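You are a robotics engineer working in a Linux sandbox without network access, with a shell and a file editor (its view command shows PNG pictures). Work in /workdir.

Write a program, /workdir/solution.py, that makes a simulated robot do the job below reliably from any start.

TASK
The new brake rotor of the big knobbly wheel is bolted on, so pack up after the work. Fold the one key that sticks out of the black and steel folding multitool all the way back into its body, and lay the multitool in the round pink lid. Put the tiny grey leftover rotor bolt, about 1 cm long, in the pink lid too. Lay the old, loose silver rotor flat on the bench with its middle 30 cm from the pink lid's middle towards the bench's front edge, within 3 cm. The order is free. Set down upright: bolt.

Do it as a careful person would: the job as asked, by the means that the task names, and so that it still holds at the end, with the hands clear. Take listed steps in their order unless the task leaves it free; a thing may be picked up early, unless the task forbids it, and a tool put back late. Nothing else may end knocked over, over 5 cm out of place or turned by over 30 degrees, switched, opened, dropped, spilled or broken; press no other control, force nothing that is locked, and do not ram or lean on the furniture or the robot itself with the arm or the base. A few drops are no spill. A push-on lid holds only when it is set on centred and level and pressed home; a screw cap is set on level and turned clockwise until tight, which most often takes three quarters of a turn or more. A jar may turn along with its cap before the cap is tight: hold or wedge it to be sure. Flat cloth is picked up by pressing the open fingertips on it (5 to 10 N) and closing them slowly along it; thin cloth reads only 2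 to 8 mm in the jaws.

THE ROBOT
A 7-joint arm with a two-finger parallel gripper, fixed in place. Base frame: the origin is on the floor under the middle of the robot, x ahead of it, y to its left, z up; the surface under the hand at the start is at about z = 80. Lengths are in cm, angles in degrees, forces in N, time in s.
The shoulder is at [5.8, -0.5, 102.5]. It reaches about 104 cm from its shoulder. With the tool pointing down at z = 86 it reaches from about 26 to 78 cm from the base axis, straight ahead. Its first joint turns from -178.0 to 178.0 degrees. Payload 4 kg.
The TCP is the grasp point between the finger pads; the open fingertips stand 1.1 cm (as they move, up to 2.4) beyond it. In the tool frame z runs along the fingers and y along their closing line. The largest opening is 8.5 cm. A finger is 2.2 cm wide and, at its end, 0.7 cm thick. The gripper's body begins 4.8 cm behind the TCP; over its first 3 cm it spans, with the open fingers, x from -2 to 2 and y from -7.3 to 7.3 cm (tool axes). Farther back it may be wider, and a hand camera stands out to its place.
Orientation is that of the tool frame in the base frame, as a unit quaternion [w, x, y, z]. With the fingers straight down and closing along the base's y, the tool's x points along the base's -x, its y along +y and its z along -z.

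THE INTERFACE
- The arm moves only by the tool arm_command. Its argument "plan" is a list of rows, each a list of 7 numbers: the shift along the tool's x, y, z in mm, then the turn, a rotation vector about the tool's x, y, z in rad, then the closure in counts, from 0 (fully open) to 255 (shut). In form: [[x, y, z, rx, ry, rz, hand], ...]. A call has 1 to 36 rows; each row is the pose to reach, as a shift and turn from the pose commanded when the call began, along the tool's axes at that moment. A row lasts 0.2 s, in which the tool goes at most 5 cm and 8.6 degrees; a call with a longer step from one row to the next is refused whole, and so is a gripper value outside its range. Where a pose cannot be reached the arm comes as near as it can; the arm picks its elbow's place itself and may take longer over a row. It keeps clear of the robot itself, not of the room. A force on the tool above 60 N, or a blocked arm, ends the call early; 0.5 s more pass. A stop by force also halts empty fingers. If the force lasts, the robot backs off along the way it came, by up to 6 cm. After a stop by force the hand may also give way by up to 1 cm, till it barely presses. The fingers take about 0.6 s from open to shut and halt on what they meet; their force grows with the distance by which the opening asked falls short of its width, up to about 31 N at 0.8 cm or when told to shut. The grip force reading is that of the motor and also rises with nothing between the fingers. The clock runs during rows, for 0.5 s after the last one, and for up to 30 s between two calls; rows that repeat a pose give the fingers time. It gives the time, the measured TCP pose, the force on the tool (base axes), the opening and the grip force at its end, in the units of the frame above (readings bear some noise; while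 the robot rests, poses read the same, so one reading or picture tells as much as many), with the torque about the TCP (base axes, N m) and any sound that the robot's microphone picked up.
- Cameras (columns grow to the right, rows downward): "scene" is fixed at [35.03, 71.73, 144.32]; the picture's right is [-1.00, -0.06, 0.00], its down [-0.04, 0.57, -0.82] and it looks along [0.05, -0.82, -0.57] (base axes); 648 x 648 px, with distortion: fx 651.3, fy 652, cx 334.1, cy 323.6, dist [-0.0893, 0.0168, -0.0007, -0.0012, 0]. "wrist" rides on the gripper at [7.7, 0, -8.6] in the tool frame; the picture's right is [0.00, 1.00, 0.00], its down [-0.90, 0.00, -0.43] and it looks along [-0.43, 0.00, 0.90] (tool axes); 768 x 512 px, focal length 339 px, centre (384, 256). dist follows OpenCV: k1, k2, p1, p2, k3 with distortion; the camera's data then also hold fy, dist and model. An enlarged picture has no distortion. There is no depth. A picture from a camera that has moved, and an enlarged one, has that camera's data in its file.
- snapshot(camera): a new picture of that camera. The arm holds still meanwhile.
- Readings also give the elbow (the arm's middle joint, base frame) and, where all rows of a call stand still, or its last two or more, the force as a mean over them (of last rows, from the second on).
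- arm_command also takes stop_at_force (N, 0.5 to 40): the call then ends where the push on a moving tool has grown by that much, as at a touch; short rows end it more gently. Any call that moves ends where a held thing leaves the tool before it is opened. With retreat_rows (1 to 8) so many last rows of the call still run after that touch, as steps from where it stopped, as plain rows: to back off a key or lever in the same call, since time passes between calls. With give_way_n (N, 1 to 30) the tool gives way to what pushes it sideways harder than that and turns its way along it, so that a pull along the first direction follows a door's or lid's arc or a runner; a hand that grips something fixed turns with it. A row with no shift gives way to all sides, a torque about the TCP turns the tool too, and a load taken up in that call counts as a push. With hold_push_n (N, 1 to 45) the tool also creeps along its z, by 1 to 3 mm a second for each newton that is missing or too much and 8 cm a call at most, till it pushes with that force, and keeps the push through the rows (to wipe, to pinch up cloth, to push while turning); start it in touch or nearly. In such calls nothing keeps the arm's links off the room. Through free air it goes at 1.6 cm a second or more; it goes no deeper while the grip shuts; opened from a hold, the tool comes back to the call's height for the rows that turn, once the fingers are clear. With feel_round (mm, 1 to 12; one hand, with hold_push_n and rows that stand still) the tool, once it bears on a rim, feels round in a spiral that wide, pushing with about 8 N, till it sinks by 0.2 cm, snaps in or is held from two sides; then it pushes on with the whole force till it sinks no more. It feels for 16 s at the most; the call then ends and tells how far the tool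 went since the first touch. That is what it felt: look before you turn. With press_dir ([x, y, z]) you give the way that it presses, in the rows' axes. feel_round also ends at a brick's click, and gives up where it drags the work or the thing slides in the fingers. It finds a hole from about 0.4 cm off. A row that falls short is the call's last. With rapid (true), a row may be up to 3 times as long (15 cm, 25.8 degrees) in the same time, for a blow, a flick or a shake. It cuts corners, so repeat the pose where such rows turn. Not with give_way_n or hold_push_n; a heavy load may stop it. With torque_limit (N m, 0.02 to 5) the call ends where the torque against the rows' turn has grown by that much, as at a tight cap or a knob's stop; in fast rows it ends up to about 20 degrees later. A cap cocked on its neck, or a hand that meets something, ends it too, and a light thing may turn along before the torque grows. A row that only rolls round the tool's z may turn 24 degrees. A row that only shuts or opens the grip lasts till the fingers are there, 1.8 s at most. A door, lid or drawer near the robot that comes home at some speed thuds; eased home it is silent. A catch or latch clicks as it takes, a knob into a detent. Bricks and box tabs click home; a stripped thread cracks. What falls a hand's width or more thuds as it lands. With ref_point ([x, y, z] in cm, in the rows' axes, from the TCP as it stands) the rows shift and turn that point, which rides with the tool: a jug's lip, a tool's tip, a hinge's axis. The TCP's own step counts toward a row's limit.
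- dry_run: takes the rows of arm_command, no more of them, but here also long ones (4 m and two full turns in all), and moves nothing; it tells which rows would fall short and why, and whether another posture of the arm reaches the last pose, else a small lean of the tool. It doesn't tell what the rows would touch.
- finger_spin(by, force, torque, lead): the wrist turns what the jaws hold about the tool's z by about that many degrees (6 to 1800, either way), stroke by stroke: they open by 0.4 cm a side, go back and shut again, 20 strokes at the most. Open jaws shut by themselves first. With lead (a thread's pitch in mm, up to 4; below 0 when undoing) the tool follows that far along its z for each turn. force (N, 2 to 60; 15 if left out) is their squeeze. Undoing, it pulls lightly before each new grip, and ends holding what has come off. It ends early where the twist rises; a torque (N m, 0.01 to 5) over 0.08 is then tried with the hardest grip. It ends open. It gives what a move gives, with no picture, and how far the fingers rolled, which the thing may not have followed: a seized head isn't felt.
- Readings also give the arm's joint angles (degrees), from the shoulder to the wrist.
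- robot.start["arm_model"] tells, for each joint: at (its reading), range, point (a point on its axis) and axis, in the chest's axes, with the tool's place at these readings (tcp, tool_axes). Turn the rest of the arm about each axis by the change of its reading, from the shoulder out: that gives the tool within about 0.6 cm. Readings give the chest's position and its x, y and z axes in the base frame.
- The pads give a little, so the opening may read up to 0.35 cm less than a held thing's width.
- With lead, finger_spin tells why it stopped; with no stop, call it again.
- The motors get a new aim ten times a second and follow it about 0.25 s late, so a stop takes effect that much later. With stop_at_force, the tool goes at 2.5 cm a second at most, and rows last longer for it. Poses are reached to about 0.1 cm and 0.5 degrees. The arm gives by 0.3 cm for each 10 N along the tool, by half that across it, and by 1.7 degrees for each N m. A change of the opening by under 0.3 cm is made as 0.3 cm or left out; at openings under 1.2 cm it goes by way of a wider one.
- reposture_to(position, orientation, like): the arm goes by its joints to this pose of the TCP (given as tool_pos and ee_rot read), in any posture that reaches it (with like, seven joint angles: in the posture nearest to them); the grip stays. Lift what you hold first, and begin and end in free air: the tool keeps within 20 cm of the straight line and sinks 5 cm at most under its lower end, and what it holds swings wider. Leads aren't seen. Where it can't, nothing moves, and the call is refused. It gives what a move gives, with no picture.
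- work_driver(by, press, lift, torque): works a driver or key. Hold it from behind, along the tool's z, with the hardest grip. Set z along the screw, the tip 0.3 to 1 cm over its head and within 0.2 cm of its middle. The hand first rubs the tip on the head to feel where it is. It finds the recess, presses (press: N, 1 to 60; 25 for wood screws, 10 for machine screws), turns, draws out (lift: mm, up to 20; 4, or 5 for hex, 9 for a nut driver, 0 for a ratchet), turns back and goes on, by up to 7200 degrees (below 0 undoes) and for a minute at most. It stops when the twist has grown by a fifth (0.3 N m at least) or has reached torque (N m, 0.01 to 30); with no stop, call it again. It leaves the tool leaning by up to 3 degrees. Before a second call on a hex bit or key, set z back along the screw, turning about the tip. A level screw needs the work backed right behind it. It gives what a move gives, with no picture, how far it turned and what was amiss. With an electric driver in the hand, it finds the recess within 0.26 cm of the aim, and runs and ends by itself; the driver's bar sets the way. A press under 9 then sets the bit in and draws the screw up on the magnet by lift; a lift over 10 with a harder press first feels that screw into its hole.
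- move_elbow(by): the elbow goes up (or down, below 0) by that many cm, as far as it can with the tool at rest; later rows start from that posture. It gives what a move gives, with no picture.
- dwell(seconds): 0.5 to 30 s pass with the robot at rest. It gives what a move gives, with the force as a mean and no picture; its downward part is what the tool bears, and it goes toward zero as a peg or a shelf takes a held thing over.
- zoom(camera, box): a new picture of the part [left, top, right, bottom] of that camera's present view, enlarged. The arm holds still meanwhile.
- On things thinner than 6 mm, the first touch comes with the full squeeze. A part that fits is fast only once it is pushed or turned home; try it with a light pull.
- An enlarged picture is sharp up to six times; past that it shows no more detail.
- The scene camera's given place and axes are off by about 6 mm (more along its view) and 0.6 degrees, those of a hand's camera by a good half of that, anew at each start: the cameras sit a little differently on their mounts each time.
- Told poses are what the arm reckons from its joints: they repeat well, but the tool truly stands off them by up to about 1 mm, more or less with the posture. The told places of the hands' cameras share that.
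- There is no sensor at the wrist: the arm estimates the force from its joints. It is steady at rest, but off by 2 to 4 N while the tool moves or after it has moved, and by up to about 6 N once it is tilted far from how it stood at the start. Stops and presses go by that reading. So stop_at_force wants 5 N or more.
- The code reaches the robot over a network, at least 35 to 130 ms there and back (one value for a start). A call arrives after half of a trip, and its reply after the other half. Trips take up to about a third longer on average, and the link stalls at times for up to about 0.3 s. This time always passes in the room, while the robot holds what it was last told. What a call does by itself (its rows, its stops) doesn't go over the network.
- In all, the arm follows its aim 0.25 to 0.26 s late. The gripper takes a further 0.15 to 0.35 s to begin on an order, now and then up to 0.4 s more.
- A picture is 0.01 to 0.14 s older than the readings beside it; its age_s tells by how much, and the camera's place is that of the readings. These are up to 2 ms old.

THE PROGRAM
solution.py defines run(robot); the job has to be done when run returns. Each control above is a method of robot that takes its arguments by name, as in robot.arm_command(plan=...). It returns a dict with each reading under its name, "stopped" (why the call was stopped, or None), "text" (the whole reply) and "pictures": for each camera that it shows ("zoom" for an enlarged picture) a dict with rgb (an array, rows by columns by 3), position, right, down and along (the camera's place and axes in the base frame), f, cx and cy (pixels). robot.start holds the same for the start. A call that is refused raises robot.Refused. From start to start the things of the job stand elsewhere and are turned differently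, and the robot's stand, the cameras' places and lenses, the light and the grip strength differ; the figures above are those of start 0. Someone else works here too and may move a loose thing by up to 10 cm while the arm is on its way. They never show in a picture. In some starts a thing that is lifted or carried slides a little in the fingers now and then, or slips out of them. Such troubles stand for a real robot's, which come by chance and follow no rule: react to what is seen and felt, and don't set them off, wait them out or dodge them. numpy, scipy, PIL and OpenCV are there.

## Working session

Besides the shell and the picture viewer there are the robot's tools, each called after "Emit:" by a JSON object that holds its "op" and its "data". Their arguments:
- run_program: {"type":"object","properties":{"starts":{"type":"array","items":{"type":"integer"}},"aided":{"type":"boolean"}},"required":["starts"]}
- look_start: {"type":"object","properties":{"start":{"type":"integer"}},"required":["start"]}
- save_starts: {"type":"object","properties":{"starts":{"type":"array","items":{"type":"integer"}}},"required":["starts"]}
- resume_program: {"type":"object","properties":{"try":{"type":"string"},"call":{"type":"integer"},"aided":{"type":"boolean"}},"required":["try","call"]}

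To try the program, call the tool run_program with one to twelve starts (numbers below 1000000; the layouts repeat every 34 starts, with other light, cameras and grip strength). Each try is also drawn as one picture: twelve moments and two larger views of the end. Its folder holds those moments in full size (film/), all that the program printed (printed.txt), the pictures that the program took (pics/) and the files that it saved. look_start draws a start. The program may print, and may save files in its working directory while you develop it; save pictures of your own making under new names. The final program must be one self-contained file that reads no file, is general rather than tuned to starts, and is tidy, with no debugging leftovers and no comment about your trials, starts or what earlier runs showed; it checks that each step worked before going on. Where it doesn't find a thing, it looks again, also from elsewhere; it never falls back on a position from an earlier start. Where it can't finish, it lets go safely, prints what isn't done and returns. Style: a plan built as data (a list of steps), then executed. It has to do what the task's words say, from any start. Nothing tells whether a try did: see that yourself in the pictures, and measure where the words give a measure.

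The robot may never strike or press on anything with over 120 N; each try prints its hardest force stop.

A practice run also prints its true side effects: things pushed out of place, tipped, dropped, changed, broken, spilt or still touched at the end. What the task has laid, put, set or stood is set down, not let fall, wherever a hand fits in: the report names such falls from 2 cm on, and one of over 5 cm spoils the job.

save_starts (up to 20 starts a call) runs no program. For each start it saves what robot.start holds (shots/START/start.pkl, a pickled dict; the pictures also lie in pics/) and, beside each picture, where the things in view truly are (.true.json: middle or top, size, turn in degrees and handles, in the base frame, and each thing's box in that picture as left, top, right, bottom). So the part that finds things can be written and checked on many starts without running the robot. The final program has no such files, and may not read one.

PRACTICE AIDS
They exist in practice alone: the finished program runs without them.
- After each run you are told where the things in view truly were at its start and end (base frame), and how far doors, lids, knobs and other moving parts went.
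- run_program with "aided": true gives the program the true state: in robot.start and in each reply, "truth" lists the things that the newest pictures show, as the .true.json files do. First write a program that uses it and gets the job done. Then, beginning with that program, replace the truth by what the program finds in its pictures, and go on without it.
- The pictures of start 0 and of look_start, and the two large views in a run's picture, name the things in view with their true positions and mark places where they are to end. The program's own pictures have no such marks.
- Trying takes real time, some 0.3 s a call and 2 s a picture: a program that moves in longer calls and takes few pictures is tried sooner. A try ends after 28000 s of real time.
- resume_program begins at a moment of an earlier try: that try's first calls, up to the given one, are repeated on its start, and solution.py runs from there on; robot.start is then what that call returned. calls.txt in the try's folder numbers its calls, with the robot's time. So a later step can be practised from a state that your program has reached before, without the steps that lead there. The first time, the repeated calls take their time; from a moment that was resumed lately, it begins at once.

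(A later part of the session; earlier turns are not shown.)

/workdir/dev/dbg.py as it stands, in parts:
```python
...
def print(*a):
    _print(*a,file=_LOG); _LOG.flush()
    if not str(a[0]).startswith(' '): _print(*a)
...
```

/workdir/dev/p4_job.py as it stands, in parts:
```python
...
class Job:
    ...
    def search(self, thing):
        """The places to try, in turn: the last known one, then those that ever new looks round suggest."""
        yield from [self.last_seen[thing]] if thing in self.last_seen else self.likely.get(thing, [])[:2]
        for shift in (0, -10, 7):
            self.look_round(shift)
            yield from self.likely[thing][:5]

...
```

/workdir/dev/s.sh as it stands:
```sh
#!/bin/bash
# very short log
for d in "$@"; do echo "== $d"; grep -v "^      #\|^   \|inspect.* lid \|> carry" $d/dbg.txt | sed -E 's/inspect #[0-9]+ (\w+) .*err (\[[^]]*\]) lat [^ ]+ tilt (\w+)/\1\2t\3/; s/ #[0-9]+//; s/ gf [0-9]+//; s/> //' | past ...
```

Emit:
{"op": "run_program", "data": {"starts": [60,61,62,64,66,67,71,72,75,78,81,83], "aided": true}}

```text
start 60: the program ran to its end; ended at 299 s after 167 calls; force stops 0; side effects: none; picture: runs/035_start60/film.png
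truly, at the start (base frame, cm): star key middle [42.9, 27.5, 81.4], turned to 152.0 degrees (shut 0.0, open 180.0); folding multitool middle [47.4, 28.2, 80.7], turned 178.0 degrees; pink lid top [77.3, 38.1, 80.2], turned -45.0 degrees; spare bolt middle [60.0, 31.8, 80.5], turned 117.0 degrees; slotted brake rotor middle [36.5, 63.2, 80.1], turned -142.0 degrees; front bench boards top [31.8, 38.9, 80.0], turned -45.0 degrees; cross-head key middle [45.6, 28.5, 80.7], turned to -0.0 degrees (shut 0.0, open 180.0); thinnest hex key middle [49.5, 26.7, 80.7], turned to -0.0 degrees (shut 0.0, open 180.0); five millimetre key middle [48.6, 27.9, 80.7], turned to -0.0 degrees (shut 0.0, open 180.0); three millimetre key middle [45.5, 29.6, 80.7], turned to -0.0 degrees (shut 0.0, open 180.0); four millimetre key middle [48.9, 28.9, 80.7], turned to -0.0 degrees (shut 0.0, open 180.0)
truly, at the end (base frame, cm): star key middle [75.3, 39.4, 80.9], turned to -0.0 degrees (shut 0.0, open 180.0); folding multitool middle [76.7, 40.6, 80.9], turned -165.0 degrees; pink lid top [77.3, 38.0, 80.2], turned -45.0 degrees; spare bolt middle [78.2, 34.7, 80.7], turned 113.0 degrees; slotted brake rotor middle [56.1, 17.0, 80.1], turned -88.0 degrees; front bench boards top [31.8, 38.9, 80.0], turned -45.0 degrees
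truly, parts that move: star key turns from 0 (shut) to 180 (open) degrees: 152 at the start, -0 to 152 on the way, -0 at the end; cross-head key turns from 0 (shut) to 180 (open) degrees: -0 at the start, -0 to -0 on the way, -0 at the end; thinnest hex key turns from 0 (shut) to 180 (open) degrees: -0 at the start, -0 to -0 on the way, -0 at the end; five millimetre key turns from 0 (shut) to 180 (open) degrees: -0 at the start, -0 to -0 on the way, -0 at the end; three millimetre key turns from 0 (shut) to 180 (open) degrees: -0 at the start, -0 to -0 on the way, -0 at the end; four millimetre key turns from 0 (shut) to 180 (open) degrees: -0 at the start, -0 to -0 on the way, -0 at the end; pliers handle turns from 0 (shut) to 32 (open) degrees: 0 at the start, 0 to 0 on the way, 0 at the end; spanner jaw slides from 0 (shut) to 26 (open) mm: 12 at the start, 12 to 12 on the way, 12 at the end
All done.
time 299 calls 167

start 61: the program ran to its end; ended at 280 s after 158 calls; force stops 0; side effects: none; picture: runs/035_start61/film.png
truly, at the start (base frame, cm): star key middle [56.2, 12.4, 81.4], turned to 152.0 degrees (shut 0.0, open 180.0); folding multitool middle [59.2, 9.1, 80.7], turned 122.0 degrees; pink lid top [80.9, 34.5, 80.2], turned -45.0 degrees; spare bolt middle [51.4, 13.7, 80.5], turned -7.0 degrees; slotted brake rotor middle [38.9, 60.1, 80.1], turned -45.0 degrees; front bench boards top [35.3, 35.4, 80.0], turned -45.0 degrees; three millimetre key middle [59.3, 11.5, 80.7], turned to -0.0 degrees (shut 0.0, open 180.0); cross-head key middle [58.5, 10.8, 80.7], turned to -0.0 degrees (shut 0.0, open 180.0); five millimetre key middle [59.6, 7.9, 80.7], turned to -0.0 degrees (shut 0.0, open 180.0); four millimetre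 key middle [60.7, 8.3, 80.7], turned to -0.0 degrees (shut 0.0, open 180.0); thinnest hex key middle [59.2, 6.6, 80.7], turned to -0.0 degrees (shut 0.0, open 180.0); pink tub lid middle [80.9, 34.5, 80.6], turned -45.0 degrees
truly, at the end (base frame, cm): star key middle [78.9, 35.9, 80.9], turned to -0.0 degrees (shut 0.0, open 180.0); folding multitool middle [80.4, 37.1, 80.9], turned -168.0 degrees; pink lid top [80.8, 34.5, 80.2], turned -45.0 degrees; spare bolt middle [81.6, 31.0, 80.7], turned -2.0 degrees; slotted brake rotor middle [59.6, 13.3, 80.1], turned -41.0 degrees; front bench boards top [35.3, 35.4, 80.0], turned -45.0 degrees
truly, parts that move: star key turns from 0 (shut) to 180 (open) degrees: 152 at the start, -0 to 152.1 on the way, -0 at the end; three millimetre key turns from 0 (shut) to 180 (open) degrees: -0 at the start, -0 to -0 on the way, -0 at the end; cross-head key turns from 0 (shut) to 180 (open) degrees: -0 at the start, -0 to -0 on the way, -0 at the end; five millimetre key turns from 0 (shut) to 180 (open) degrees: -0 at the start, -0 to -0 on the way, -0 at the end; four millimetre key turns from 0 (shut) to 180 (open) degrees: -0 at the start, -0 to -0 on the way, -0 at the end; thinnest hex key turns from 0 (shut) to 180 (open) degrees: -0 at the start, -0 to -0 on the way, -0 at the end; pliers handle turns from 0 (shut) to 32 (open) degrees: 0 at the start, 0 to 0 on the way, 0 at the end; spanner jaw slides from 0 (shut) to 26 (open) mm: 12 at the start, 12 to 12 on the way, 12 at the end
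All done.
time 280 calls 158

start 62: the program ran to its end; ended at 284 s after 156 calls; force stops 0; side effects: none; picture: runs/035_start62/film.png
truly, at the start (base frame, cm): star key middle [40.2, -8.4, 81.4], turned to 152.0 degrees (shut 0.0, open 180.0); folding multitool middle [44.5, -7.0, 80.7], turned -173.0 degrees; pink lid top [71.6, -32.8, 80.2], turned -90.0 degrees; spare bolt middle [37.8, -45.9, 80.5], turned -166.0 degrees; slotted brake rotor middle [60.3, 15.8, 80.1], turned 94.0 degrees; front bench boards top [40.0, 0.0, 80.0], turned -90.0 degrees; thinnest hex key middle [46.8, -8.1, 80.7], turned to -0.0 degrees (shut 0.0, open 180.0); five millimetre key middle [45.8, -7.1, 80.7], turned to -0.0 degrees (shut 0.0, open 180.0); four millimetre key middle [45.9, -6.0, 80.7], turned to -0.0 degrees (shut 0.0, open 180.0); cross-head key middle [42.7, -7.0, 80.7], turned to -0.0 degrees (shut 0.0, open 180.0); three millimetre key middle [42.4, -5.9, 80.7], turned to -0.0 degrees (shut 0.0, open 180.0); pink tub lid middle [71.6, -32.8, 80.6], turned -90.0 degrees; cable adjuster middle [81.9, -30.0, 80.4], turned 132.0 degrees; combination pliers middle [76.1, -45.7, 80.5], turned -173.0 degrees; pliers handle middle [75.7, -47.5, 80.5], turned to 0.0 degrees (shut 0.0, open 32.0)
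truly, at the end (base frame, cm): star key middle [71.6, -30.4, 80.9], turned to 0.6 degrees (shut 0.0, open 180.0); folding multitool middle [73.4, -30.8, 80.9], turned 141.0 degrees; pink lid top [71.6, -32.8, 80.2], turned -90.0 degrees; spare bolt middle [69.4, -35.6, 80.7], turned -141.0 degrees; slotted brake rotor middle [41.8, -32.8, 80.1], turned 95.0 degrees; front bench boards top [40.0, 0.0, 80.0], turned -90.0 degrees
truly, parts that move: star key turns from 0 (shut) to 180 (open) degrees: 152 at the start, 0.6 to 152 on the way, 0.6 at the end; thinnest hex key turns from 0 (shut) to 180 (open) degrees: -0 at the start, -0 to -0 on the way, -0 at the end; five millimetre key turns from 0 (shut) to 180 (open) degrees: -0 at the start, -0 to -0 on the way, -0 at the end; four millimetre key turns from 0 (shut) to 180 (open) degrees: -0 at the start, -0 to -0 on the way, -0 at the end; cross-head key turns from 0 (shut) to 180 (open) degrees: -0 at the start, -0 to -0 on the way, -0 at the end; three millimetre key turns from 0 (shut) to 180 (open) degrees: -0 at the start, -0 to -0 on the way, -0 at the end; pliers handle turns from 0 (shut) to 32 (open) degrees: 0 at the start, 0 to 0 on the way, 0 at the end; inner race turns from 0 (shut) to 360 (open) degrees: 0 at the start, 0 to 0 on the way, 0 at the end
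All done.
time 284 calls 156

start 64: the program ran to its end; ended at 269 s after 159 calls; force stops 0; side effects: none; picture: runs/035_start64/film.png
truly, at the start (base frame, cm): star key middle [42.2, 13.5, 81.4], turned to 152.0 degrees (shut 0.0, open 180.0); folding multitool middle [46.2, 15.5, 80.7], turned -164.0 degrees; pink lid top [73.8, 34.5, 80.2], turned -45.0 degrees; spare bolt middle [52.0, 11.1, 80.5], turned 6.0 degrees; slotted brake rotor middle [31.8, 60.1, 80.1], turned -45.0 degrees; front bench boards top [28.3, 35.4, 80.0], turned -45.0 degrees; three millimetre key middle [43.9, 16.3, 80.7], turned to -0.0 degrees (shut 0.0, open 180.0); cross-head key middle [44.4, 15.3, 80.7], turned to -0.0 degrees (shut 0.0, open 180.0); four millimetre key middle [47.4, 16.7, 80.7], turned to -0.0 degrees (shut 0.0, open 180.0); five millimetre key middle [47.5, 15.6, 80.7], turned to -0.0 degrees (shut 0.0, open 180.0); thinnest hex key middle [48.6, 14.8, 80.7], turned to -0.0 degrees (shut 0.0, open 180.0); rotor bolt middle [59.5, 65.0, 115.3], turned -43.0 degrees; wavy brake rotor middle [59.1, 66.0, 117.3], turned -43.0 degrees; rotor bolt middle [60.8, 64.6, 117.1], turned -43.0 degrees; rotor bolt middle [60.4, 65.6, 119.0], turned -43.0 degrees; rotor bolt middle [58.8, 67.1, 119.1], turned -43.0 degrees
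truly, at the end (base frame, cm): star key middle [71.9, 36.0, 80.9], turned to -0.0 degrees (shut 0.0, open 180.0); folding multitool middle [73.3, 37.1, 80.9], turned -166.0 degrees; pink lid top [73.7, 34.5, 80.2], turned -45.0 degrees; spare bolt middle [74.5, 31.0, 80.7], turned 16.0 degrees; slotted brake rotor middle [52.4, 13.4, 80.1], turned -41.0 degrees; front bench boards top [28.3, 35.4, 80.0], turned -45.0 degrees
truly, parts that move: star key turns from 0 (shut) to 180 (open) degrees: 152 at the start, -0 to 152.2 on the way, -0 at the end; three millimetre key turns from 0 (shut) to 180 (open) degrees: -0 at the start, -0 to -0 on the way, -0 at the end; cross-head key turns from 0 (shut) to 180 (open) degrees: -0 at the start, -0 to -0 on the way, -0 at the end; four millimetre key turns from 0 (shut) to 180 (open) degrees: -0 at the start, -0 to -0 on the way, -0 at the end; five millimetre key turns from 0 (shut) to 180 (open) degrees: -0 at the start, -0 to -0 on the way, -0 at the end; thinnest hex key turns from 0 (shut) to 180 (open) degrees: -0 at the start, -0 to -0 on the way, -0 at the end; mountain bike axle turns from 0 (shut) to 360 (open) degrees: -0 at the start, -0 to -0 on the way, -0 at the end; pliers handle turns from 0 (shut) to 32 (open) degrees: 0 at the start, 0 to 0 on the way, 0 at the end
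All done.
time 269 calls 159

start 66: the program ran to its end; ended at 261 s after 148 calls; force stops 0; side effects: none; picture: runs/035_start66/film.png
truly, at the start (base frame, cm): star key middle [34.1, 24.2, 81.4], turned to 152.0 degrees (shut 0.0, open 180.0); folding multitool middle [30.0, 22.5, 80.7], turned 13.0 degrees; pink lid top [73.8, 34.5, 80.2], turned -45.0 degrees; spare bolt middle [59.6, 13.6, 80.5], turned 133.0 degrees; slotted brake rotor middle [31.8, 60.1, 80.1], turned -45.0 degrees; front bench boards top [28.3, 35.4, 80.0], turned -45.0 degrees; thinnest hex key middle [27.6, 23.3, 80.7], turned to -0.0 degrees (shut 0.0, open 180.0); five millimetre key middle [28.7, 22.5, 80.7], turned to -0.0 degrees (shut 0.0, open 180.0); four millimetre key middle [28.7, 21.4, 80.7], turned to -0.0 degrees (shut 0.0, open 180.0); cross-head key middle [31.8, 22.6, 80.7], turned to -0.0 degrees (shut 0.0, open 180.0); three millimetre key middle [32.2, 21.6, 80.7], turned to -0.0 degrees (shut 0.0, open 180.0)
truly, at the end (base frame, cm): star key middle [71.9, 35.7, 80.9], turned to -0.0 degrees (shut 0.0, open 180.0); folding multitool middle [73.3, 36.9, 80.9], turned -166.0 degrees; pink lid top [73.8, 34.3, 80.2], turned -45.0 degrees; spare bolt middle [74.8, 30.7, 80.7], turned 143.0 degrees; slotted brake rotor middle [52.9, 13.0, 80.1], turned -41.0 degrees; front bench boards top [28.3, 35.4, 80.0], turned -45.0 degrees
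truly, parts that move: star key turns from 0 (shut) to 180 (open) degrees: 152 at the start, -0 to 152.1 on the way, -0 at the end; thinnest hex key turns from 0 (shut) to 180 (open) degrees: -0 at the start, -0 to -0 on the way, -0 at the end; five millimetre key turns from 0 (shut) to 180 (open) degrees: -0 at the start, -0 to -0 on the way, -0 at the end; four millimetre key turns from 0 (shut) to 180 (open) degrees: -0 at the start, -0 to -0 on the way, -0 at the end; cross-head key turns from 0 (shut) to 180 (open) degrees: -0 at the start, -0 to -0 on the way, -0 at the end; three millimetre key turns from 0 (shut) to 180 (open) degrees: -0 at the start, -0 to -0 on the way, -0 at the end; pliers handle turns from 0 (shut) to 32 (open) degrees: 0 at the start, 0 to 0 on the way, 0 at the end; spanner jaw slides from 0 (shut) to 26 (open) mm: 12 at the start, 12 to 12 on the way, 12 at the end
All done.
time 261 calls 148

start 67: the program ran to its end; ended at 274 s after 151 calls; force stops 0; side effects: none; picture: runs/035_start67/film.png
truly, at the start (base frame, cm): star key middle [35.5, 21.2, 81.4], turned to 152.0 degrees (shut 0.0, open 180.0); folding multitool middle [31.0, 21.7, 80.7], turned -17.0 degrees; pink lid top [73.8, 34.5, 80.2], turned -45.0 degrees; spare bolt middle [45.6, 16.6, 80.5], turned 3.0 degrees; slotted brake rotor middle [30.3, 60.6, 80.1], turned -39.0 degrees; front bench boards top [28.3, 35.4, 80.0], turned -45.0 degrees; three millimetre key middle [32.5, 19.9, 80.7], turned to -0.0 degrees (shut 0.0, open 180.0); cross-head key middle [32.6, 21.0, 80.7], turned to -0.0 degrees (shut 0.0, open 180.0); pink rag middle [85.9, 5.5, 81.4], its own corners [[75.5, 16.2, 80.3], [91.5, -3.0, 80.3], [94.7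, -6.0, 80.6], [89.3, 18.2, 80.5]], 38% lying open; four millimetre key middle [29.3, 21.4, 80.7], turned to -0.0 degrees (shut 0.0, open 180.0); five millimetre key middle [29.9, 22.3, 80.7], turned to -0.0 degrees (shut 0.0, open 180.0)
truly, at the end (base frame, cm): star key middle [71.8, 35.7, 80.9], turned to -0.0 degrees (shut 0.0, open 180.0); folding multitool middle [73.2, 36.9, 80.9], turned -166.0 degrees; pink lid top [73.8, 34.5, 80.2], turned -45.0 degrees; spare bolt middle [74.7, 30.9, 80.7], turned 4.0 degrees; slotted brake rotor middle [52.6, 13.0, 80.1], turned -40.0 degrees; front bench boards top [28.3, 35.4, 80.0], turned -45.0 degrees
truly, parts that move: star key turns from 0 (shut) to 180 (open) degrees: 152 at the start, -0 to 152.2 on the way, -0 at the end; three millimetre key turns from 0 (shut) to 180 (open) degrees: -0 at the start, -0 to -0 on the way, -0 at the end; cross-head key turns from 0 (shut) to 180 (open) degrees: -0 at the start, -0 to -0 on the way, -0 at the end; four millimetre key turns from 0 (shut) to 180 (open) degrees: -0 at the start, -0 to -0 on the way, -0 at the end; five millimetre key turns from 0 (shut) to 180 (open) degrees: -0 at the start, -0 to -0 on the way, -0 at the end; thinnest hex key turns from 0 (shut) to 180 (open) degrees: -0 at the start, -0 to -0 on the way, -0 at the end; pliers handle turns from 0 (shut) to 32 (open) degrees: 0 at the start, 0 to 0 on the way, 0 at the end; inner race turns from 0 (shut) to 360 (open) degrees: 0 at the start, 0 to 0 on the way, 0 at the end
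All done.
time 274 calls 151

start 71: the program ran to its end; ended at 274 s after 150 calls; force stops 0; side effects: none; picture: runs/035_start71/film.png
truly, at the start (base frame, cm): star key middle [38.2, 46.8, 81.4], turned to 152.0 degrees (shut 0.0, open 180.0); folding multitool middle [40.8, 43.2, 80.7], turned 115.0 degrees; pink lid top [77.4, 38.0, 80.2], turned -45.0 degrees; spare bolt middle [46.0, 22.6, 80.5], turned -64.0 degrees; slotted brake rotor middle [35.4, 63.6, 80.1], turned -45.0 degrees; front bench boards top [31.8, 38.9, 80.0], turned -45.0 degrees; thinnest hex key middle [40.5, 40.7, 80.7], turned to -0.0 degrees (shut 0.0, open 180.0); five millimetre key middle [41.1, 42.0, 80.7], turned to -0.0 degrees (shut 0.0, open 180.0); four millimetre key middle [42.2, 42.2, 80.7], turned to -0.0 degrees (shut 0.0, open 180.0); cross-head key middle [40.3, 44.9, 80.7], turned to -0.0 degrees (shut 0.0, open 180.0); three millimetre key middle [41.2, 45.5, 80.7], turned to -0.0 degrees (shut 0.0, open 180.0)
truly, at the end (base frame, cm): star key middle [75.2, 39.0, 80.9], turned to -0.0 degrees (shut 0.0, open 180.0); folding multitool middle [76.6, 40.2, 80.9], turned -165.0 degrees; pink lid top [77.3, 38.0, 80.2], turned -45.0 degrees; spare bolt middle [78.2, 34.4, 80.7], turned -68.0 degrees; slotted brake rotor middle [55.8, 16.7, 80.1], turned -41.0 degrees; front bench boards top [31.8, 38.9, 80.0], turned -45.0 degrees
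truly, parts that move: star key turns from 0 (shut) to 180 (open) degrees: 152 at the start, -0 to 152.1 on the way, -0 at the end; thinnest hex key turns from 0 (shut) to 180 (open) degrees: -0 at the start, -0 to -0 on the way, -0 at the end; five millimetre key turns from 0 (shut) to 180 (open) degrees: -0 at the start, -0 to -0 on the way, -0 at the end; four millimetre key turns from 0 (shut) to 180 (open) degrees: -0 at the start, -0 to -0 on the way, -0 at the end; cross-head key turns from 0 (shut) to 180 (open) degrees: -0 at the start, -0 to -0 on the way, -0 at the end; three millimetre key turns from 0 (shut) to 180 (open) degrees: -0 at the start, -0 to -0 on the way, -0 at the end; pliers handle turns from 0 (shut) to 32 (open) degrees: 0 at the start, 0 to 0 on the way, 0 at the end; inner race turns from 0 (shut) to 360 (open) degrees: 0 at the start, 0 to 0 on the way, 0 at the end
All done.
time 274 calls 150

start 72: the program ran to its end; ended at 309 s after 165 calls; force stops 0; side effects: none; picture: runs/035_start72/film.png
truly, at the start (base frame, cm): star key middle [50.7, 27.1, 81.4], turned to 152.0 degrees (shut 0.0, open 180.0); folding multitool middle [47.1, 29.7, 80.7], turned -46.0 degrees; pink lid top [77.3, 38.1, 80.2], turned -45.0 degrees; spare bolt middle [49.6, 11.9, 80.5], turned -124.0 degrees; slotted brake rotor middle [35.8, 63.0, 80.1], turned 133.0 degrees; front bench boards top [31.8, 38.9, 80.0], turned -45.0 degrees; four millimetre key middle [45.4, 30.3, 80.7], turned to -0.0 degrees (shut 0.0, open 180.0); five millimetre key middle [46.4, 30.8, 80.7], turned to -0.0 degrees (shut 0.0, open 180.0); thinnest hex key middle [46.6, 32.2, 80.7], turned to -0.0 degrees (shut 0.0, open 180.0);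 three millimetre key middle [47.4, 27.4, 80.7], turned to -0.0 degrees (shut 0.0, open 180.0); cross-head key middle [48.1, 28.3, 80.7], turned to -0.0 degrees (shut 0.0, open 180.0)
truly, at the end (base frame, cm): star key middle [75.5, 39.4, 80.9], turned to 0.2 degrees (shut 0.0, open 180.0); folding multitool middle [76.9, 40.6, 80.9], turned -165.0 degrees; pink lid top [77.3, 38.0, 80.2], turned -45.0 degrees; spare bolt middle [78.2, 34.7, 80.7], turned -114.0 degrees; slotted brake rotor middle [56.1, 17.2, 80.1], turned 139.0 degrees
truly, parts that move: star key turns from 0 (shut) to 180 (open) degrees: 152 at the start, 0.2 to 152.1 on the way, 0.2 at the end; four millimetre key turns from 0 (shut) to 180 (open) degrees: -0 at the start, -0 to -0 on the way, -0 at the end; five millimetre key turns from 0 (shut) to 180 (open) degrees: -0 at the start, -0 to -0 on the way, -0 at the end; thinnest hex key turns from 0 (shut) to 180 (open) degrees: -0 at the start, -0 to -0 on the way, -0 at the end; three millimetre key turns from 0 (shut) to 180 (open) degrees: -0 at the start, -0 to -0 on the way, -0 at the end; cross-head key turns from 0 (shut) to 180 (open) degrees: -0 at the start, -0 to -0 on the way, -0 at the end; pliers handle turns from 0 (shut) to 32 (open) degrees: 0 at the start, 0 to 0 on the way, 0 at the end; mountain bike axle turns from 0 (shut) to 360 (open) degrees: -0 at the start, -0 to -0 on the way, -0 at the end
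All done.
time 309 calls 165

start 75: the program ran to its end; ended at 414 s after 214 calls; force stops 0; side effects: none; picture: runs/035_start75/film.png
truly, at the start (base frame, cm): star key middle [54.7, -21.8, 81.4], turned to 152.0 degrees (shut 0.0, open 180.0); folding multitool middle [53.5, -17.5, 80.7], turned -85.0 degrees; pink lid top [71.6, -27.8, 80.2], turned -90.0 degrees; spare bolt middle [47.5, -11.0, 80.5], turned 159.0 degrees; slotted brake rotor middle [60.0, 20.0, 80.1], turned -90.0 degrees; front bench boards top [40.0, 5.0, 80.0], turned -90.0 degrees; thinnest hex key middle [54.6, -15.2, 80.7], turned to -0.0 degrees (shut 0.0, open 180.0); four millimetre key middle [52.6, -16.0, 80.7], turned to -0.0 degrees (shut 0.0, open 180.0); five millimetre key middle [53.7, -16.2, 80.7], turned to -0.0 degrees (shut 0.0, open 180.0); cross-head key middle [53.4, -19.3, 80.7], turned to -0.0 degrees (shut 0.0, open 180.0); three millimetre key middle [52.3, -19.5, 80.7], turned to -0.0 degrees (shut 0.0, open 180.0); pink tub lid middle [71.6, -27.8, 80.6], turned -90.0 degrees; mountain bike wheel middle [86.3, 4.9, 116.5], turned -88.0 degrees; cable adjuster middle [81.9, -25.0, 80.4], turned 132.0 degrees
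truly, at the end (base frame, cm): star key middle [71.2, -25.7, 80.9], turned to -0.0 degrees (shut 0.0, open 180.0); folding multitool middle [72.9, -26.0, 80.9], turned 144.0 degrees; pink lid top [71.4, -28.0, 80.2], turned -90.0 degrees; spare bolt middle [69.3, -31.0, 80.7], turned -66.0 degrees; slotted brake rotor middle [41.4, -28.0, 80.1], turned -86.0 degrees; front bench boards top [40.0, 5.0, 80.0], turned -90.0 degrees; cross-head key middle [71.7, -24.7, 80.9], turned to -0.0 degrees (shut 0.0, open 180.0); pink tub lid middle [71.4, -28.0, 80.6], turned -90.0 degrees; three millimetre key middle [72.2, -23.7, 80.9], turned to -0.0 degrees (shut 0.0, open 180.0)
truly, parts that move: star key turns from 0 (shut) to 180 (open) degrees: 152 at the start, -0 to 152.1 on the way, -0 at the end; thinnest hex key turns from 0 (shut) to 180 (open) degrees: -0 at the start, -0 to -0 on the way, -0 at the end; four millimetre key turns from 0 (shut) to 180 (open) degrees: -0 at the start, -0 to -0 on the way, -0 at the end; five millimetre key turns from 0 (shut) to 180 (open) degrees: -0 at the start, -0 to -0 on the way, -0 at the end; cross-head key turns from 0 (shut) to 180 (open) degrees: -0 at the start, -0 to -0 on the way, -0 at the end; three millimetre key turns from 0 (shut) to 180 (open) degrees: -0 at the start, -0 to -0 on the way, -0 at the end; pliers handle turns from 0 (shut) to 32 (open) degrees: 0 at the start, 0 to 0 on the way, 0 at the end; spanner jaw slides from 0 (shut) to 26 (open) mm: 12 at the start, 12 to 12 on the way, 12 at the end
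Working on 'the bolt stands in the lid': the fingers missed it and read 0.0 cm.
All done.
time 414 calls 214

start 78: the program ran to its end; ended at 438 s after 242 calls; force stops 0; side effects: none; picture: runs/035_start78/film.png
truly, at the start (base frame, cm): star key middle [39.1, 43.3, 81.4], turned to 152.0 degrees (shut 0.0, open 180.0); folding multitool middle [43.2, 41.4, 80.7], turned 144.0 degrees; pink lid top [73.8, 34.5, 80.2], turned -45.0 degrees; spare bolt middle [56.5, 21.9, 80.5], turned 116.0 degrees; slotted brake rotor middle [30.2, 61.0, 80.1], turned -49.0 degrees; front bench boards top [28.3, 35.4, 80.0], turned -45.0 degrees; thinnest hex key middle [44.2, 39.0, 80.7], turned to -0.0 degrees (shut 0.0, open 180.0); five millimetre key middle [44.1, 40.4, 80.7], turned to -0.0 degrees (shut 0.0, open 180.0); four millimetre key middle [44.9, 41.1, 80.7], turned to -0.0 degrees (shut 0.0, open 180.0); cross-head key middle [41.9, 42.6, 80.7], turned to -0.0 degrees (shut 0.0, open 180.0); three millimetre key middle [42.4, 43.6, 80.7], turned to -0.0 degrees (shut 0.0, open 180.0); pink tub lid middle [73.8, 34.5, 80.6], turned -45.0 degrees
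truly, at the end (base frame, cm): star key middle [71.8, 35.8, 80.9], turned to -0.0 degrees (shut 0.0, open 180.0); folding multitool middle [73.2, 37.0, 80.9], turned -166.0 degrees; pink lid top [73.7, 34.5, 80.2], turned -45.0 degrees; spare bolt middle [74.4, 31.1, 80.7], turned 162.0 degrees; slotted brake rotor middle [52.8, 13.3, 80.1], turned -52.0 degrees; front bench boards top [28.3, 35.4, 80.0], turned -45.0 degrees
truly, parts that move: star key turns from 0 (shut) to 180 (open) degrees: 152 at the start, -0 to 152.1 on the way, -0 at the end; thinnest hex key turns from 0 (shut) to 180 (open) degrees: -0 at the start, -0 to -0 on the way, -0 at the end; five millimetre key turns from 0 (shut) to 180 (open) degrees: -0 at the start, -0 to -0 on the way, -0 at the end; four millimetre key turns from 0 (shut) to 180 (open) degrees: -0 at the start, -0 to -0 on the way, -0 at the end; cross-head key turns from 0 (shut) to 180 (open) degrees: -0 at the start, -0 to -0 on the way, -0 at the end; three millimetre key turns from 0 (shut) to 180 (open) degrees: -0 at the start, -0 to -0 on the way, -0 at the end; pliers handle turns from 0 (shut) to 32 (open) degrees: 0 at the start, 0 to 0 on the way, 0 at the end; inner race turns from 0 (shut) to 360 (open) degrees: 0 at the start, 0 to 0 on the way, 0 at the end
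Working on 'the key is folded into the multitool': it slipped out of the fingers.
Working on 'the bolt stands in the lid': the fingers missed it and read 0.0 cm.
Working on 'the bolt stands in the lid': it slipped out of the fingers.
All done.
time 438 calls 242

start 81: the program ran to its end; ended at 272 s after 152 calls; force stops 0; side effects: none; picture: runs/035_start81/film.png
truly, at the start (base frame, cm): star key middle [56.1, 23.4, 81.4], turned to 152.0 degrees (shut 0.0, open 180.0); folding multitool middle [51.6, 23.8, 80.7], turned -15.0 degrees; pink lid top [77.4, 31.0, 80.2], turned -45.0 degrees; spare bolt middle [41.0, 21.2, 80.5], turned 39.0 degrees; slotted brake rotor middle [35.4, 56.6, 80.1], turned -45.0 degrees; front bench boards top [31.8, 31.8, 80.0], turned -45.0 degrees; three millimetre key middle [53.1, 22.0, 80.7], turned to -0.0 degrees (shut 0.0, open 180.0); four millimetre key middle [49.9, 23.4, 80.7], turned to -0.0 degrees (shut 0.0, open 180.0); cross-head key middle [53.3, 23.1, 80.7], turned to -0.0 degrees (shut 0.0, open 180.0); five millimetre key middle [50.5, 24.3, 80.7], turned to -0.0 degrees (shut 0.0, open 180.0); thinnest hex key middle [49.9, 25.6, 80.7], turned to -0.0 degrees (shut 0.0, open 180.0)
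truly, at the end (base frame, cm): star key middle [75.4, 32.4, 80.9], turned to -0.0 degrees (shut 0.0, open 180.0); folding multitool middle [76.9, 33.5, 80.9], turned -170.0 degrees; pink lid top [77.2, 30.9, 80.2], turned -45.0 degrees; spare bolt middle [77.8, 27.3, 80.7], turned 28.0 degrees; slotted brake rotor middle [55.9, 9.9, 80.1], turned -42.0 degrees; front bench boards top [31.8, 31.8, 80.0], turned -45.0 degrees
truly, parts that move: star key turns from 0 (shut) to 180 (open) degrees: 152 at the start, -0 to 152.1 on the way, -0 at the end; three millimetre key turns from 0 (shut) to 180 (open) degrees: -0 at the start, -0 to -0 on the way, -0 at the end; four millimetre key turns from 0 (shut) to 180 (open) degrees: -0 at the start, -0 to -0 on the way, -0 at the end; cross-head key turns from 0 (shut) to 180 (open) degrees: -0 at the start, -0 to -0 on the way, -0 at the end; five millimetre key turns from 0 (shut) to 180 (open) degrees: -0 at the start, -0 to -0 on the way, -0 at the end; thinnest hex key turns from 0 (shut) to 180 (open) degrees: -0 at the start, -0 to -0 on the way, -0 at the end; pliers handle turns from 0 (shut) to 32 (open) degrees: 0 at the start, 0 to 0 on the way, 0 at the end; spanner jaw slides from 0 (shut) to 26 (open) mm: 12 at the start, 12 to 12 on the way, 12 at the end
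All done.
time 272 calls 152

start 83: the program ran to its end; ended at 257 s after 154 calls; force stops 0; side effects: none; picture: runs/035_start83/film.png
truly, at the start (base frame, cm): star key middle [35.6, -23.9, 81.4], turned to 152.0 degrees (shut 0.0, open 180.0); folding multitool middle [31.7, -26.1, 80.7], turned 19.0 degrees; pink lid top [71.6, -27.8, 80.2], turned -90.0 degrees; spare bolt middle [45.7, -37.1, 80.5], turned -129.0 degrees; slotted brake rotor middle [60.0, 20.0, 80.1], turned -90.0 degrees; front bench boards top [40.0, 5.0, 80.0], turned -90.0 degrees
truly, at the end (base frame, cm): star key middle [71.3, -25.5, 80.9], turned to -0.0 degrees (shut 0.0, open 180.0); folding multitool middle [73.1, -25.8, 80.9], turned 144.0 degrees; pink lid top [71.5, -27.8, 80.2], turned -90.0 degrees; spare bolt middle [69.3, -30.7, 80.7], turned -111.0 degrees; slotted brake rotor middle [41.5, -27.8, 80.1], turned -86.0 degrees; front bench boards top [40.0, 5.0, 80.0], turned -90.0 degrees; cross-head key middle [71.8, -24.5, 80.9], turned to -0.0 degrees (shut 0.0, open 180.0); pink tub lid middle [71.5, -27.8, 80.6], turned -90.0 degrees; three millimetre key middle [72.3, -23.5, 80.9], turned to -0.0 degrees (shut 0.0, open 180.0)
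truly, parts that move: star key turns from 0 (shut) to 180 (open) degrees: 152 at the start, -0 to 152.2 on the way, -0 at the end; cross-head key turns from 0 (shut) to 180 (open) degrees: -0 at the start, -0 to -0 on the way, -0 at the end; three millimetre key turns from 0 (shut) to 180 (open) degrees: -0 at the start, -0 to -0 on the way, -0 at the end; five millimetre key turns from 0 (shut) to 180 (open) degrees: -0 at the start, -0 to -0 on the way, -0 at the end; four millimetre key turns from 0 (shut) to 180 (open) degrees: -0 at the start, -0 to -0 on the way, -0 at the end; thinnest hex key turns from 0 (shut) to 180 (open) degrees: -0 at the start, -0 to -0 on the way, -0 at the end; pliers handle turns from 0 (shut) to 32 (open) degrees: 0 at the start, 0 to 0 on the way, 0 at the end; spanner jaw slides from 0 (shut) to 26 (open) mm: 12 at the start, 12 to 12 on the way, 12 at the end
All done.
time 257 calls 154
```

```bash
cd /workdir; for d in runs/034_start58 runs/035_start60; do echo == $d; awk '/> lay_rotor/{f=1} f' $d/dbg.txt | grep -v "^   [a-z]" | cut -c1-170 | head -32; done; for d in runs/03[45]*; do echo -n "$(basename $d):$(grep -c '> lay_rotor' $d/dbg.txt)/$(grep -c '> look_round' $d/dbg.txt)/$(grep -c 'inspect.*None' $d/dbg.txt) "; done
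```

```text
== runs/034_start58
== runs/035_start60
034_start40:0/1/9 034_start45:0/1/11 034_start46:0/1/10 034_start47:0/1/9 034_start51:0/1/9 034_start52:0/1/9 034_start53:0/1/9 034_start54:0/1/9 034_start55:0/1/9 034_start57:0/1/11 034_start58:0/1/10 034_start59:0/1/12 035_start60:0/1/10 035_start61:0/1/9 035_start62:0/1/9 035_start64:0/1/9 035_start66:0/1/9 035_start67:0/1/9 035_start71:0/1/9 035_start72:0/1/9 035_start75:0/1/12 035_start78:0/1/13 035_start81:0/1/9 035_start83:0/1/9 
```

```bash
cd /workdir; for d in runs/034_start58 runs/035_start60; do echo == $d; awk '/inspect.* rotor/{f=1} f' $d/dbg.txt | grep -v "^   [a-z]" | sed 's/ j\[[^]]*\]//' | cut -c1-150 | head -27; done; for d in runs/03[45]*; do echo -n "$(basename $d|cut -c10-):$(grep -c 'inspect.* rotor' $d/dbg.txt)/$(grep -c 'inspect #[0-9]* [a-z]* None' $d/dbg.txt) "; done
```

```text
== runs/034_start58
  inspect #144 rotor ([28.15, 63.68, 80.0], 0, False, 0) err [-0.15 -0.02] lat 0.12 tilt 0
      #145 t237 arm rows19  p[24.65, 71.48, 87.08] F[-3.1, 0.1, -1.0] op8.53 gf0 
      #146 t240 arm rows13 12 p[24.61, 71.47, 81.99] F[-2.2, 1.2, -0.3] op8.53 gf0 
      #147 t241 arm rows1  p[24.71, 71.44, 82.13] F[-2.3, 1.5, -0.5] op8.53 gf0 
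      #148 t242 arm rows1  p[24.66, 71.48, 81.98] F[-2.2, 1.5, -0.7] op8.53 gf0 
      #149 t242 arm rows1  p[24.7, 71.44, 82.13] F[-1.6, 1.1, -1.3] op8.53 gf0 
      #150 t247 arm rows21 9 p[24.71, 71.52, 81.49] F[-2.8, 1.0, 3.4] op8.55 gf1 
      #151 t248 arm rows1  p[24.73, 71.54, 81.56] F[-2.1, 0.7, 0.1] op8.53 gf0 
  touch 0.03
      #152 t270 arm rows27 20 p[45.97, 23.52, 81.57] F[-2.0, 3.5, 6.9] op8.53 gf1 
      #153 t270 arm rows1  p[45.51, 24.27, 82.3] F[-1.9, 2.0, -1.6] op8.53 gf0 
      #154 t272 arm rows5  p[45.59, 24.33, 88.37] F[-1.6, 1.1, -0.9] op8.53 gf0 
      #155 t275 arm rows14  p[62.35, 35.88, 102.43] F[0.3, 1.5, 0.1] op8.53 gf0 
  inspect #156 lid ([70.21, 38.08, 80.0], 0, False, 0) err [0.01 0.08] lat 0.07 tilt None
      #157 t278 arm rows8  p[43.27, 16.16, 98.27] F[0.8, 0.6, -0.8] op8.53 gf0 
      #159 t280 arm rows3  p[37.94, 24.82, 98.29] F[0.7, 0.7, 0.9] op8.53 gf0 
  inspect #160 rotor ([43.36, 27.06, 80.0], 0, False, 0) err [-0.04  0.06] lat 0.07 tilt 0
      #161 t284 arm rows14  p[39.0, 34.51, 87.04] F[-1.1, 1.2, -0.8] op8.53 gf0 
      #162 t288 arm rows13 12 p[39.36, 34.46, 82.06] F[-1.4, 1.1, 0.1] op8.53 gf0 
      #163 t288 arm rows1  p[39.22, 34.51, 82.1] F[-2.7, 1.8, -0.2] op8.53 gf0 
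      #164 t293 arm rows21 9 p[39.22, 34.5, 81.42] F[-3.2, 1.3, 6.5] op8.55 gf1 
      #165 t294 arm rows1  p[39.21, 34.48, 81.45] F[-2.7, 1.5, 1.1] op8.53 gf0 
  touch -0.05
      #166 t300 arm rows7 20 p[45.45, 23.41, 81.44] F[-5.4, 5.8, 6.3] op8.53 gf0 
      #167 t300 arm rows1  p[45.05, 24.02, 82.16] F[-1.7, 2.7, -0.6] op8.53 gf0 
      #168 t302 arm rows5  p[45.07, 23.97, 88.22] F[-3.1, -0.1, -0.7] op8.53 gf0 
      #169 t306 arm rows14  p[62.3, 35.81, 102.53] F[1.1, 1.9, -1.1] op8.53 gf0 
== runs/035_start60
  inspect #125 rotor ([36.42, 63.04, 80.0], 0, False, 0) err [-0.08 -0.16] lat -0.04 tilt 0
      #126 t203 arm rows30  p[33.03, 70.92, 87.04] F[1.8, -2.8, -2.4] op8.47 gf0 
      #127 t207 arm rows13 12 p[33.08, 70.91, 82.02] F[2.9, -1.5, 0.4] op8.47 gf0 
      #128 t211 arm rows21 9 p[33.11, 70.94, 81.44] F[1.3, -1.5, 4.3] op8.57 gf1 
      #129 t212 arm rows1  p[33.1, 70.89, 81.53] F[0.7, -0.9, 0.5] op8.47 gf0 
  touch 0.11
      #130 t233 arm rows26 20 p[53.15, 23.66, 81.45] F[-1.3, 4.0, 5.2] op8.57 gf2 
      #131 t234 arm rows1  p[52.82, 24.25, 82.08] F[2.1, -1.4, -2.2] op8.47 gf0 
      #132 t236 arm rows5  p[52.86, 24.29, 88.09] F[1.5, -0.4, -4.3] op8.47 gf0 
      #133 t239 arm rows14  p[69.3, 36.15, 102.47] F[1.5, -1.0, -4.0] op8.47 gf0 
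  inspect #134 lid ([77.3, 37.97, 80.0], 0, False, 0) err [ 0.   -0.03] lat -0.03 tilt None
      #135 t242 arm rows8  p[50.28, 16.35, 98.47] F[2.1, -0.3, -5.0] op8.47 gf0 
      #137 t244 arm rows4  p[49.53, 30.19, 98.32] F[2.3, -1.4, -4.6] op8.47 gf0 
  inspect #138 rotor ([55.03, 32.06, 80.0], 0, False, 0) err [-0.07 -0.04] lat -0.01 tilt 0
      #139 t248 arm rows17  p[54.42, 40.57, 87.13] F[0.3, -1.9, 0.3] op8.47 gf0 
      #140 t251 arm rows13 12 p[54.39, 40.54, 82.02] F[1.0, -1.5, 0.6] op8.47 gf0 
      #141 t256 arm rows21 9 p[54.43, 40.56, 81.38] F[0.8, -2.5, 7.3] op8.53 gf1 
      #142 t257 arm rows1  p[54.41, 40.55, 81.4] F[2.0, -1.2, 1.7] op8.53 gf1 
  touch -0.02
      #143 t264 arm rows9 20 p[55.62, 24.33, 81.4] F[1.8, 4.2, 6.7] op8.53 gf2 
      #144 t265 arm rows1  p[55.53, 24.98, 82.0] F[1.2, -1.9, -1.1] op8.47 gf0 
      #145 t267 arm rows5  p[55.59, 24.99, 88.06] F[1.6, -2.5, -3.2] op8.47 gf0 
      #146 t271 arm rows16  p[69.33, 36.12, 102.47] F[-0.1, -1.9, -2.9] op8.47 gf0 
  inspect #147 lid ([77.31, 37.97, 80.0], 0, False, 0) err [ 0.01 -0.03] lat -0.03 tilt None
      #148 t274 arm rows8  p[50.41, 16.27, 98.22] F[1.6, -0.7, -2.4] op8.47 gf0 
  inspect #149 rotor ([56.06, 16.94, 80.0], 0, False, 0) err [-0.04 -0.06] lat -0.06 tilt 0
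      #150 t277 arm rows9  p[75.02, 39.81, 93.69] F[1.2, -0.2, -2.8] op8.47 gf0 
40:3/0 45:3/0 46:3/0 47:3/0 51:3/0 52:3/0 53:3/0 54:3/0 55:3/0 57:3/0 58:4/0 59:3/0 60:4/0 61:3/0 62:3/0 64:3/0 66:3/0 67:3/0 71:3/0 72:3/0 75:3/0 78:3/0 81:3/0 83:3/0 
```

```bash
cd /workdir; cat > tmp/marg.py <<'E'
import re,glob,sys,numpy as np
np.set_printoptions(precision=2,suppress=True,linewidth=150)
R={}
def add(k,v,d): R.setdefault(k,[]).append((v,d[5:]))
for d in sorted(sum((glob.glob(p) for p in sys.argv[1:]),[])):
    first={}
    for l in open(d+'/dbg.txt'):
        w=l.split()
        n=[float(x) for x in re.findall(r'-?\d+\.?\d*',l)]
        if l.startswith('   disc'): add('disc '+w[1],n[-1],d)
        if l.startswith('   tool'):
            add('tool q',n[3],d); r=min(n[4:6])/max(n[4:6]); add('slot out' if r<0.6 else 'slot in',-r if r<0.6 else r,d)
        if l.startswith('   key'): add('key',n[1],d)
        if l.startswith('   bolt'): add('bolt',n[-1],d)
        if l.startswith('   spot') and len(n)>=3:
            add('spot '+w[1]+(' close' if w[1] in first else ' far'),n[2],d); 
            if len(n)>5: add('spotgap '+w[1]+(' close' if w[1] in first else ' far'),round(n[2]-n[5],2),d)
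            first[w[1]]=1
        m=re.search(r'inspect #\d+ (\w+) .*lat (\S+)',l)
        if m: add('lat '+m[1],-abs(float(m[2])),d)
for k,v in sorted(R.items()):
    v.sort(); print(k,len(v),'median',v[len(v)//2][0],'worst',[(round(a,2),b) for a,b in v[:3]])
E
python3 tmp/marg.py 'runs/03[45]*' 'runs/027*'
```

```text
bolt 105 median 0.93 worst [(0.85, '034_start59'), (0.88, '027_start22'), (0.89, '034_start52')]
disc lid 291 median 0.68 worst [(0.56, '027_start22'), (0.57, '034_start53'), (0.57, '035_start61')]
disc rotor 93 median 0.64 worst [(0.56, '034_start53'), (0.57, '034_start46'), (0.57, '035_start62')]
key 92 median 0.25 worst [(0.02, '035_start72'), (0.09, '035_start66'), (0.16, '034_start45')]
lat bolt 105 median -0.05 worst [(-0.16, '035_start62'), (-0.16, '035_start62'), (-0.13, '034_start53')]
lat lid 291 median -0.05 worst [(-0.23, '034_start52'), (-0.23, '034_start52'), (-0.23, '034_start52')]
lat multitool 278 median -0.05 worst [(-0.2, '034_start52'), (-0.19, '034_start52'), (-0.18, '034_start52')]
lat rotor 93 median -0.05 worst [(-0.2, '034_start52'), (-0.19, '034_start52'), (-0.17, '034_start52')]
slot in 162 median 0.975 worst [(0.61, '035_start75'), (0.65, '027_start0'), (0.65, '027_start22')]
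slot out 116 median -0.19565217391304346 worst [(-0.59, '035_start78'), (-0.58, '034_start58'), (-0.57, '035_start60')]
spot bolt close 105 median 0.75 worst [(0.33, '034_start45'), (0.41, '035_start75'), (0.43, '034_start57')]
spot bolt far 30 median 0.72 worst [(0.58, '027_start31'), (0.61, '027_start5'), (0.62, '035_start60')]
spot lid close 291 median 0.93 worst [(0.88, '035_start62'), (0.89, '027_start0'), (0.89, '027_start0')]
spot lid far 30 median 0.99 worst [(0.98, '035_start61'), (0.98, '035_start62'), (0.98, '035_start72')]
spot multitool close 278 median 0.71 worst [(0.53, '034_start55'), (0.53, '035_start75'), (0.53, '035_start75')]
spot multitool far 30 median 0.76 worst [(0.59, '035_start75'), (0.6, '034_start46'), (0.6, '035_start72')]
spot rotor close 93 median 0.76 worst [(0.65, '034_start46'), (0.66, '035_start72'), (0.67, '035_start62')]
spot rotor far 30 median 0.76 worst [(0.64, '034_start46'), (0.66, '035_start72'), (0.69, '034_start47')]
spotgap bolt close 103 median 0.38 worst [(0.08, '034_start45'), (0.08, '034_start57'), (0.11, '035_start75')]
spotgap bolt far 30 median 0.25 worst [(0.02, '035_start75'), (0.03, '027_start29'), (0.06, '034_start57')]
spotgap lid close 291 median 0.04 worst [(0.0, '027_start29'), (0.0, '034_start47'), (0.0, '034_start47')]
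spotgap lid far 30 median 0.39 worst [(0.0, '027_start22'), (0.0, '034_start52'), (0.0, '034_start58')]
spotgap multitool close 150 median 0.4 worst [(0.02, '034_start45'), (0.02, '034_start45'), (0.05, '034_start45')]
spotgap multitool far 30 median 0.24 worst [(0.01, '034_start46'), (0.02, '034_start59'), (0.03, '034_start45')]
spotgap rotor far 30 median 0.59 worst [(0.45, '034_start46'), (0.47, '034_start54'), (0.49, '027_start2')]
tool q 278 median 0.45 worst [(0.36, '034_start46'), (0.36, '034_start46'), (0.36, '034_start46')]
```

```bash
cd /workdir; cat > tmp/marg2.py <<'E'
import re,glob,sys,numpy as np
R={}
for d in sorted(sum((glob.glob(p) for p in sys.argv[1:]),[])):
    for l in open(d+'/dbg.txt'):
        n=[float(x) for x in re.findall(r'-?\d+\.?\d*',l)]
        if l.startswith('   tool'): r=min(n[4:6])/max(n[4:6])
        if 'inspect' in l and 'multitool' in l and 'key' in l:
            key=n[-1]; k='0' if key<5 else '<75' if key<75 else '<130' if key<130 else 'open'
            R.setdefault(k,[]).append((round(r,2),d[5:],key,round(n[-2])))
        if l.startswith('   key') : R.setdefault('keyq',[]).append((n[1],d[5:],key,n[0],l.split()[-1])); R.setdefault('keyerr',[]).append((round(n[0]-key),d[5:],key))
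for k,v in R.items(): v.sort(); print(k,len(v),v[:3],'...',v[-3:])
print('flipped',[v for v in R['0']+R['<75']+R['<130']+R['open'] if abs(v[3])>5])
E
python3 tmp/marg2.py 'runs/03[45]*' 'runs/027*'; dev/s.sh runs/035_start{66,72} | cut -c1-620
```

```text
open 63 [(0.02, '034_start54', 152.0, 0), (0.03, '027_start29', 152.0, 0), (0.04, '035_start62', 152.0, -1)] ... [(0.36, '035_start75', 152.0, 0), (0.38, '034_start59', 152.0, 0), (0.4, '035_start71', 152.0, 0)]
keyq 92 [(0.02, '035_start72', 2.6, 180.0, 'False'), (0.09, '035_start66', 105.7, 106.0, 'True'), (0.16, '034_start45', 105.3, 104.0, 'True')] ... [(0.55, '027_start31', 152.0, 152.0, 'True'), (0.55, '035_start61', 152.0, 152.0, 'True'), (0.61, '034_start52', 152.0, 153.0, 'True')]
keyerr 92 [(-2, '034_start46', 64.6), (-2, '035_start60', 103.8), (-2, '035_start67', 53.6)] ... [(3, '034_start47', 152.0), (3, '034_start54', 152.0), (177, '035_start72', 2.6)]
<130 31 [(0.02, '035_start62', 104.2, 0), (0.03, '034_start47', 104.7, 0), (0.03, '034_start54', 104.8, 0)] ... [(0.22, '034_start57', 107.2, 0), (0.28, '034_start51', 103.5, 0), (0.33, '035_start75', 106.8, 0)]
<75 30 [(0.28, '035_start66', 65.6, 0), (0.44, '034_start55', 64.5, 0), (0.45, '027_start29', 65.6, 0)] ... [(0.67, '034_start51', 56.0, 0), (0.71, '035_start67', 53.6, 0), (0.73, '035_start71', 55.2, 1)]
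0 154 [(0.86, '034_start40', -0.0, 0), (0.92, '035_start71', -0.0, 0), (0.92, '035_start71', -0.0, 0)] ... [(1.0, '035_start64', -0.0, 0), (1.0, '035_start75', -0.0, 0), (1.0, '035_start81', -0.0, 0)]
flipped []
== runs/035_start66
 look_round; mount [ 0.61 -0.04 0.48 0.05] inward 45.4 edge 28.0; multitool[-0.01 0.01]t0 dyaw -0.4 key 152.0; take_multitool; took 3.86; touch -0.01; multitool[ 0.01 -0.02]t0 dyaw -0.7 key 152.0; swing_key; took 0.43; multitool[-0.03 0.08]t0 dyaw 0.4 key 105.7; swing_key; took 0.43; multitool[-0.04 0.05]t0 dyaw -0.1 key 65.6; press_key; touch 0.04; multitool[-0.04 -0. ]t0 dyaw 0.4 key -0.0; multitool[-0.08 -0.01]t0 dyaw 0.4 key -0.0; take_multitool; took 3.86; touch 0.02; multitool[0.11 0.1 ]t0 dyaw -1.1 key -0.0; bolt[-0.11 0.06]t0; stand_bolt_in_lid; took 0.94; touch -0.04; bolt[-0.15 0.03]t0; rotor[-0.04 0.02
== runs/035_start72
 look_round; mount [-0.14 -0.12 0.01 -0.4 ] inward 44.5 edge 33.2; multitool[0.12 0.08]t0 dyaw -0.1 key 152.0; take_multitool; took 3.88; touch 0.01; multitool[ 0.16 -0.01]t0 dyaw 0.7 key 152.0; swing_key; took 0.44; multitool[ 0.12 -0.03]t0 dyaw -0.1 key 104.7; swing_key; took 0.44; multitool[ 0.15 -0.04]t0 dyaw -0.2 key 59.5; press_key; touch 0.27; multitool[ 0.16 -0.02]t0 dyaw -0.1 key 2.6; press_key; touch 0.06; multitool[0.14 0.02]t0 dyaw 0.0 key 0.2; multitool[ 0.13 -0.01]t0 dyaw 0.0 key 0.2; take_multitool; took 3.88; touch 0.21; multitool[ 0.33 -0. ]t0 dyaw 0.1 key 0.2; bolt[ 0.16 -0.04]t0; stand_bolt_in_
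```

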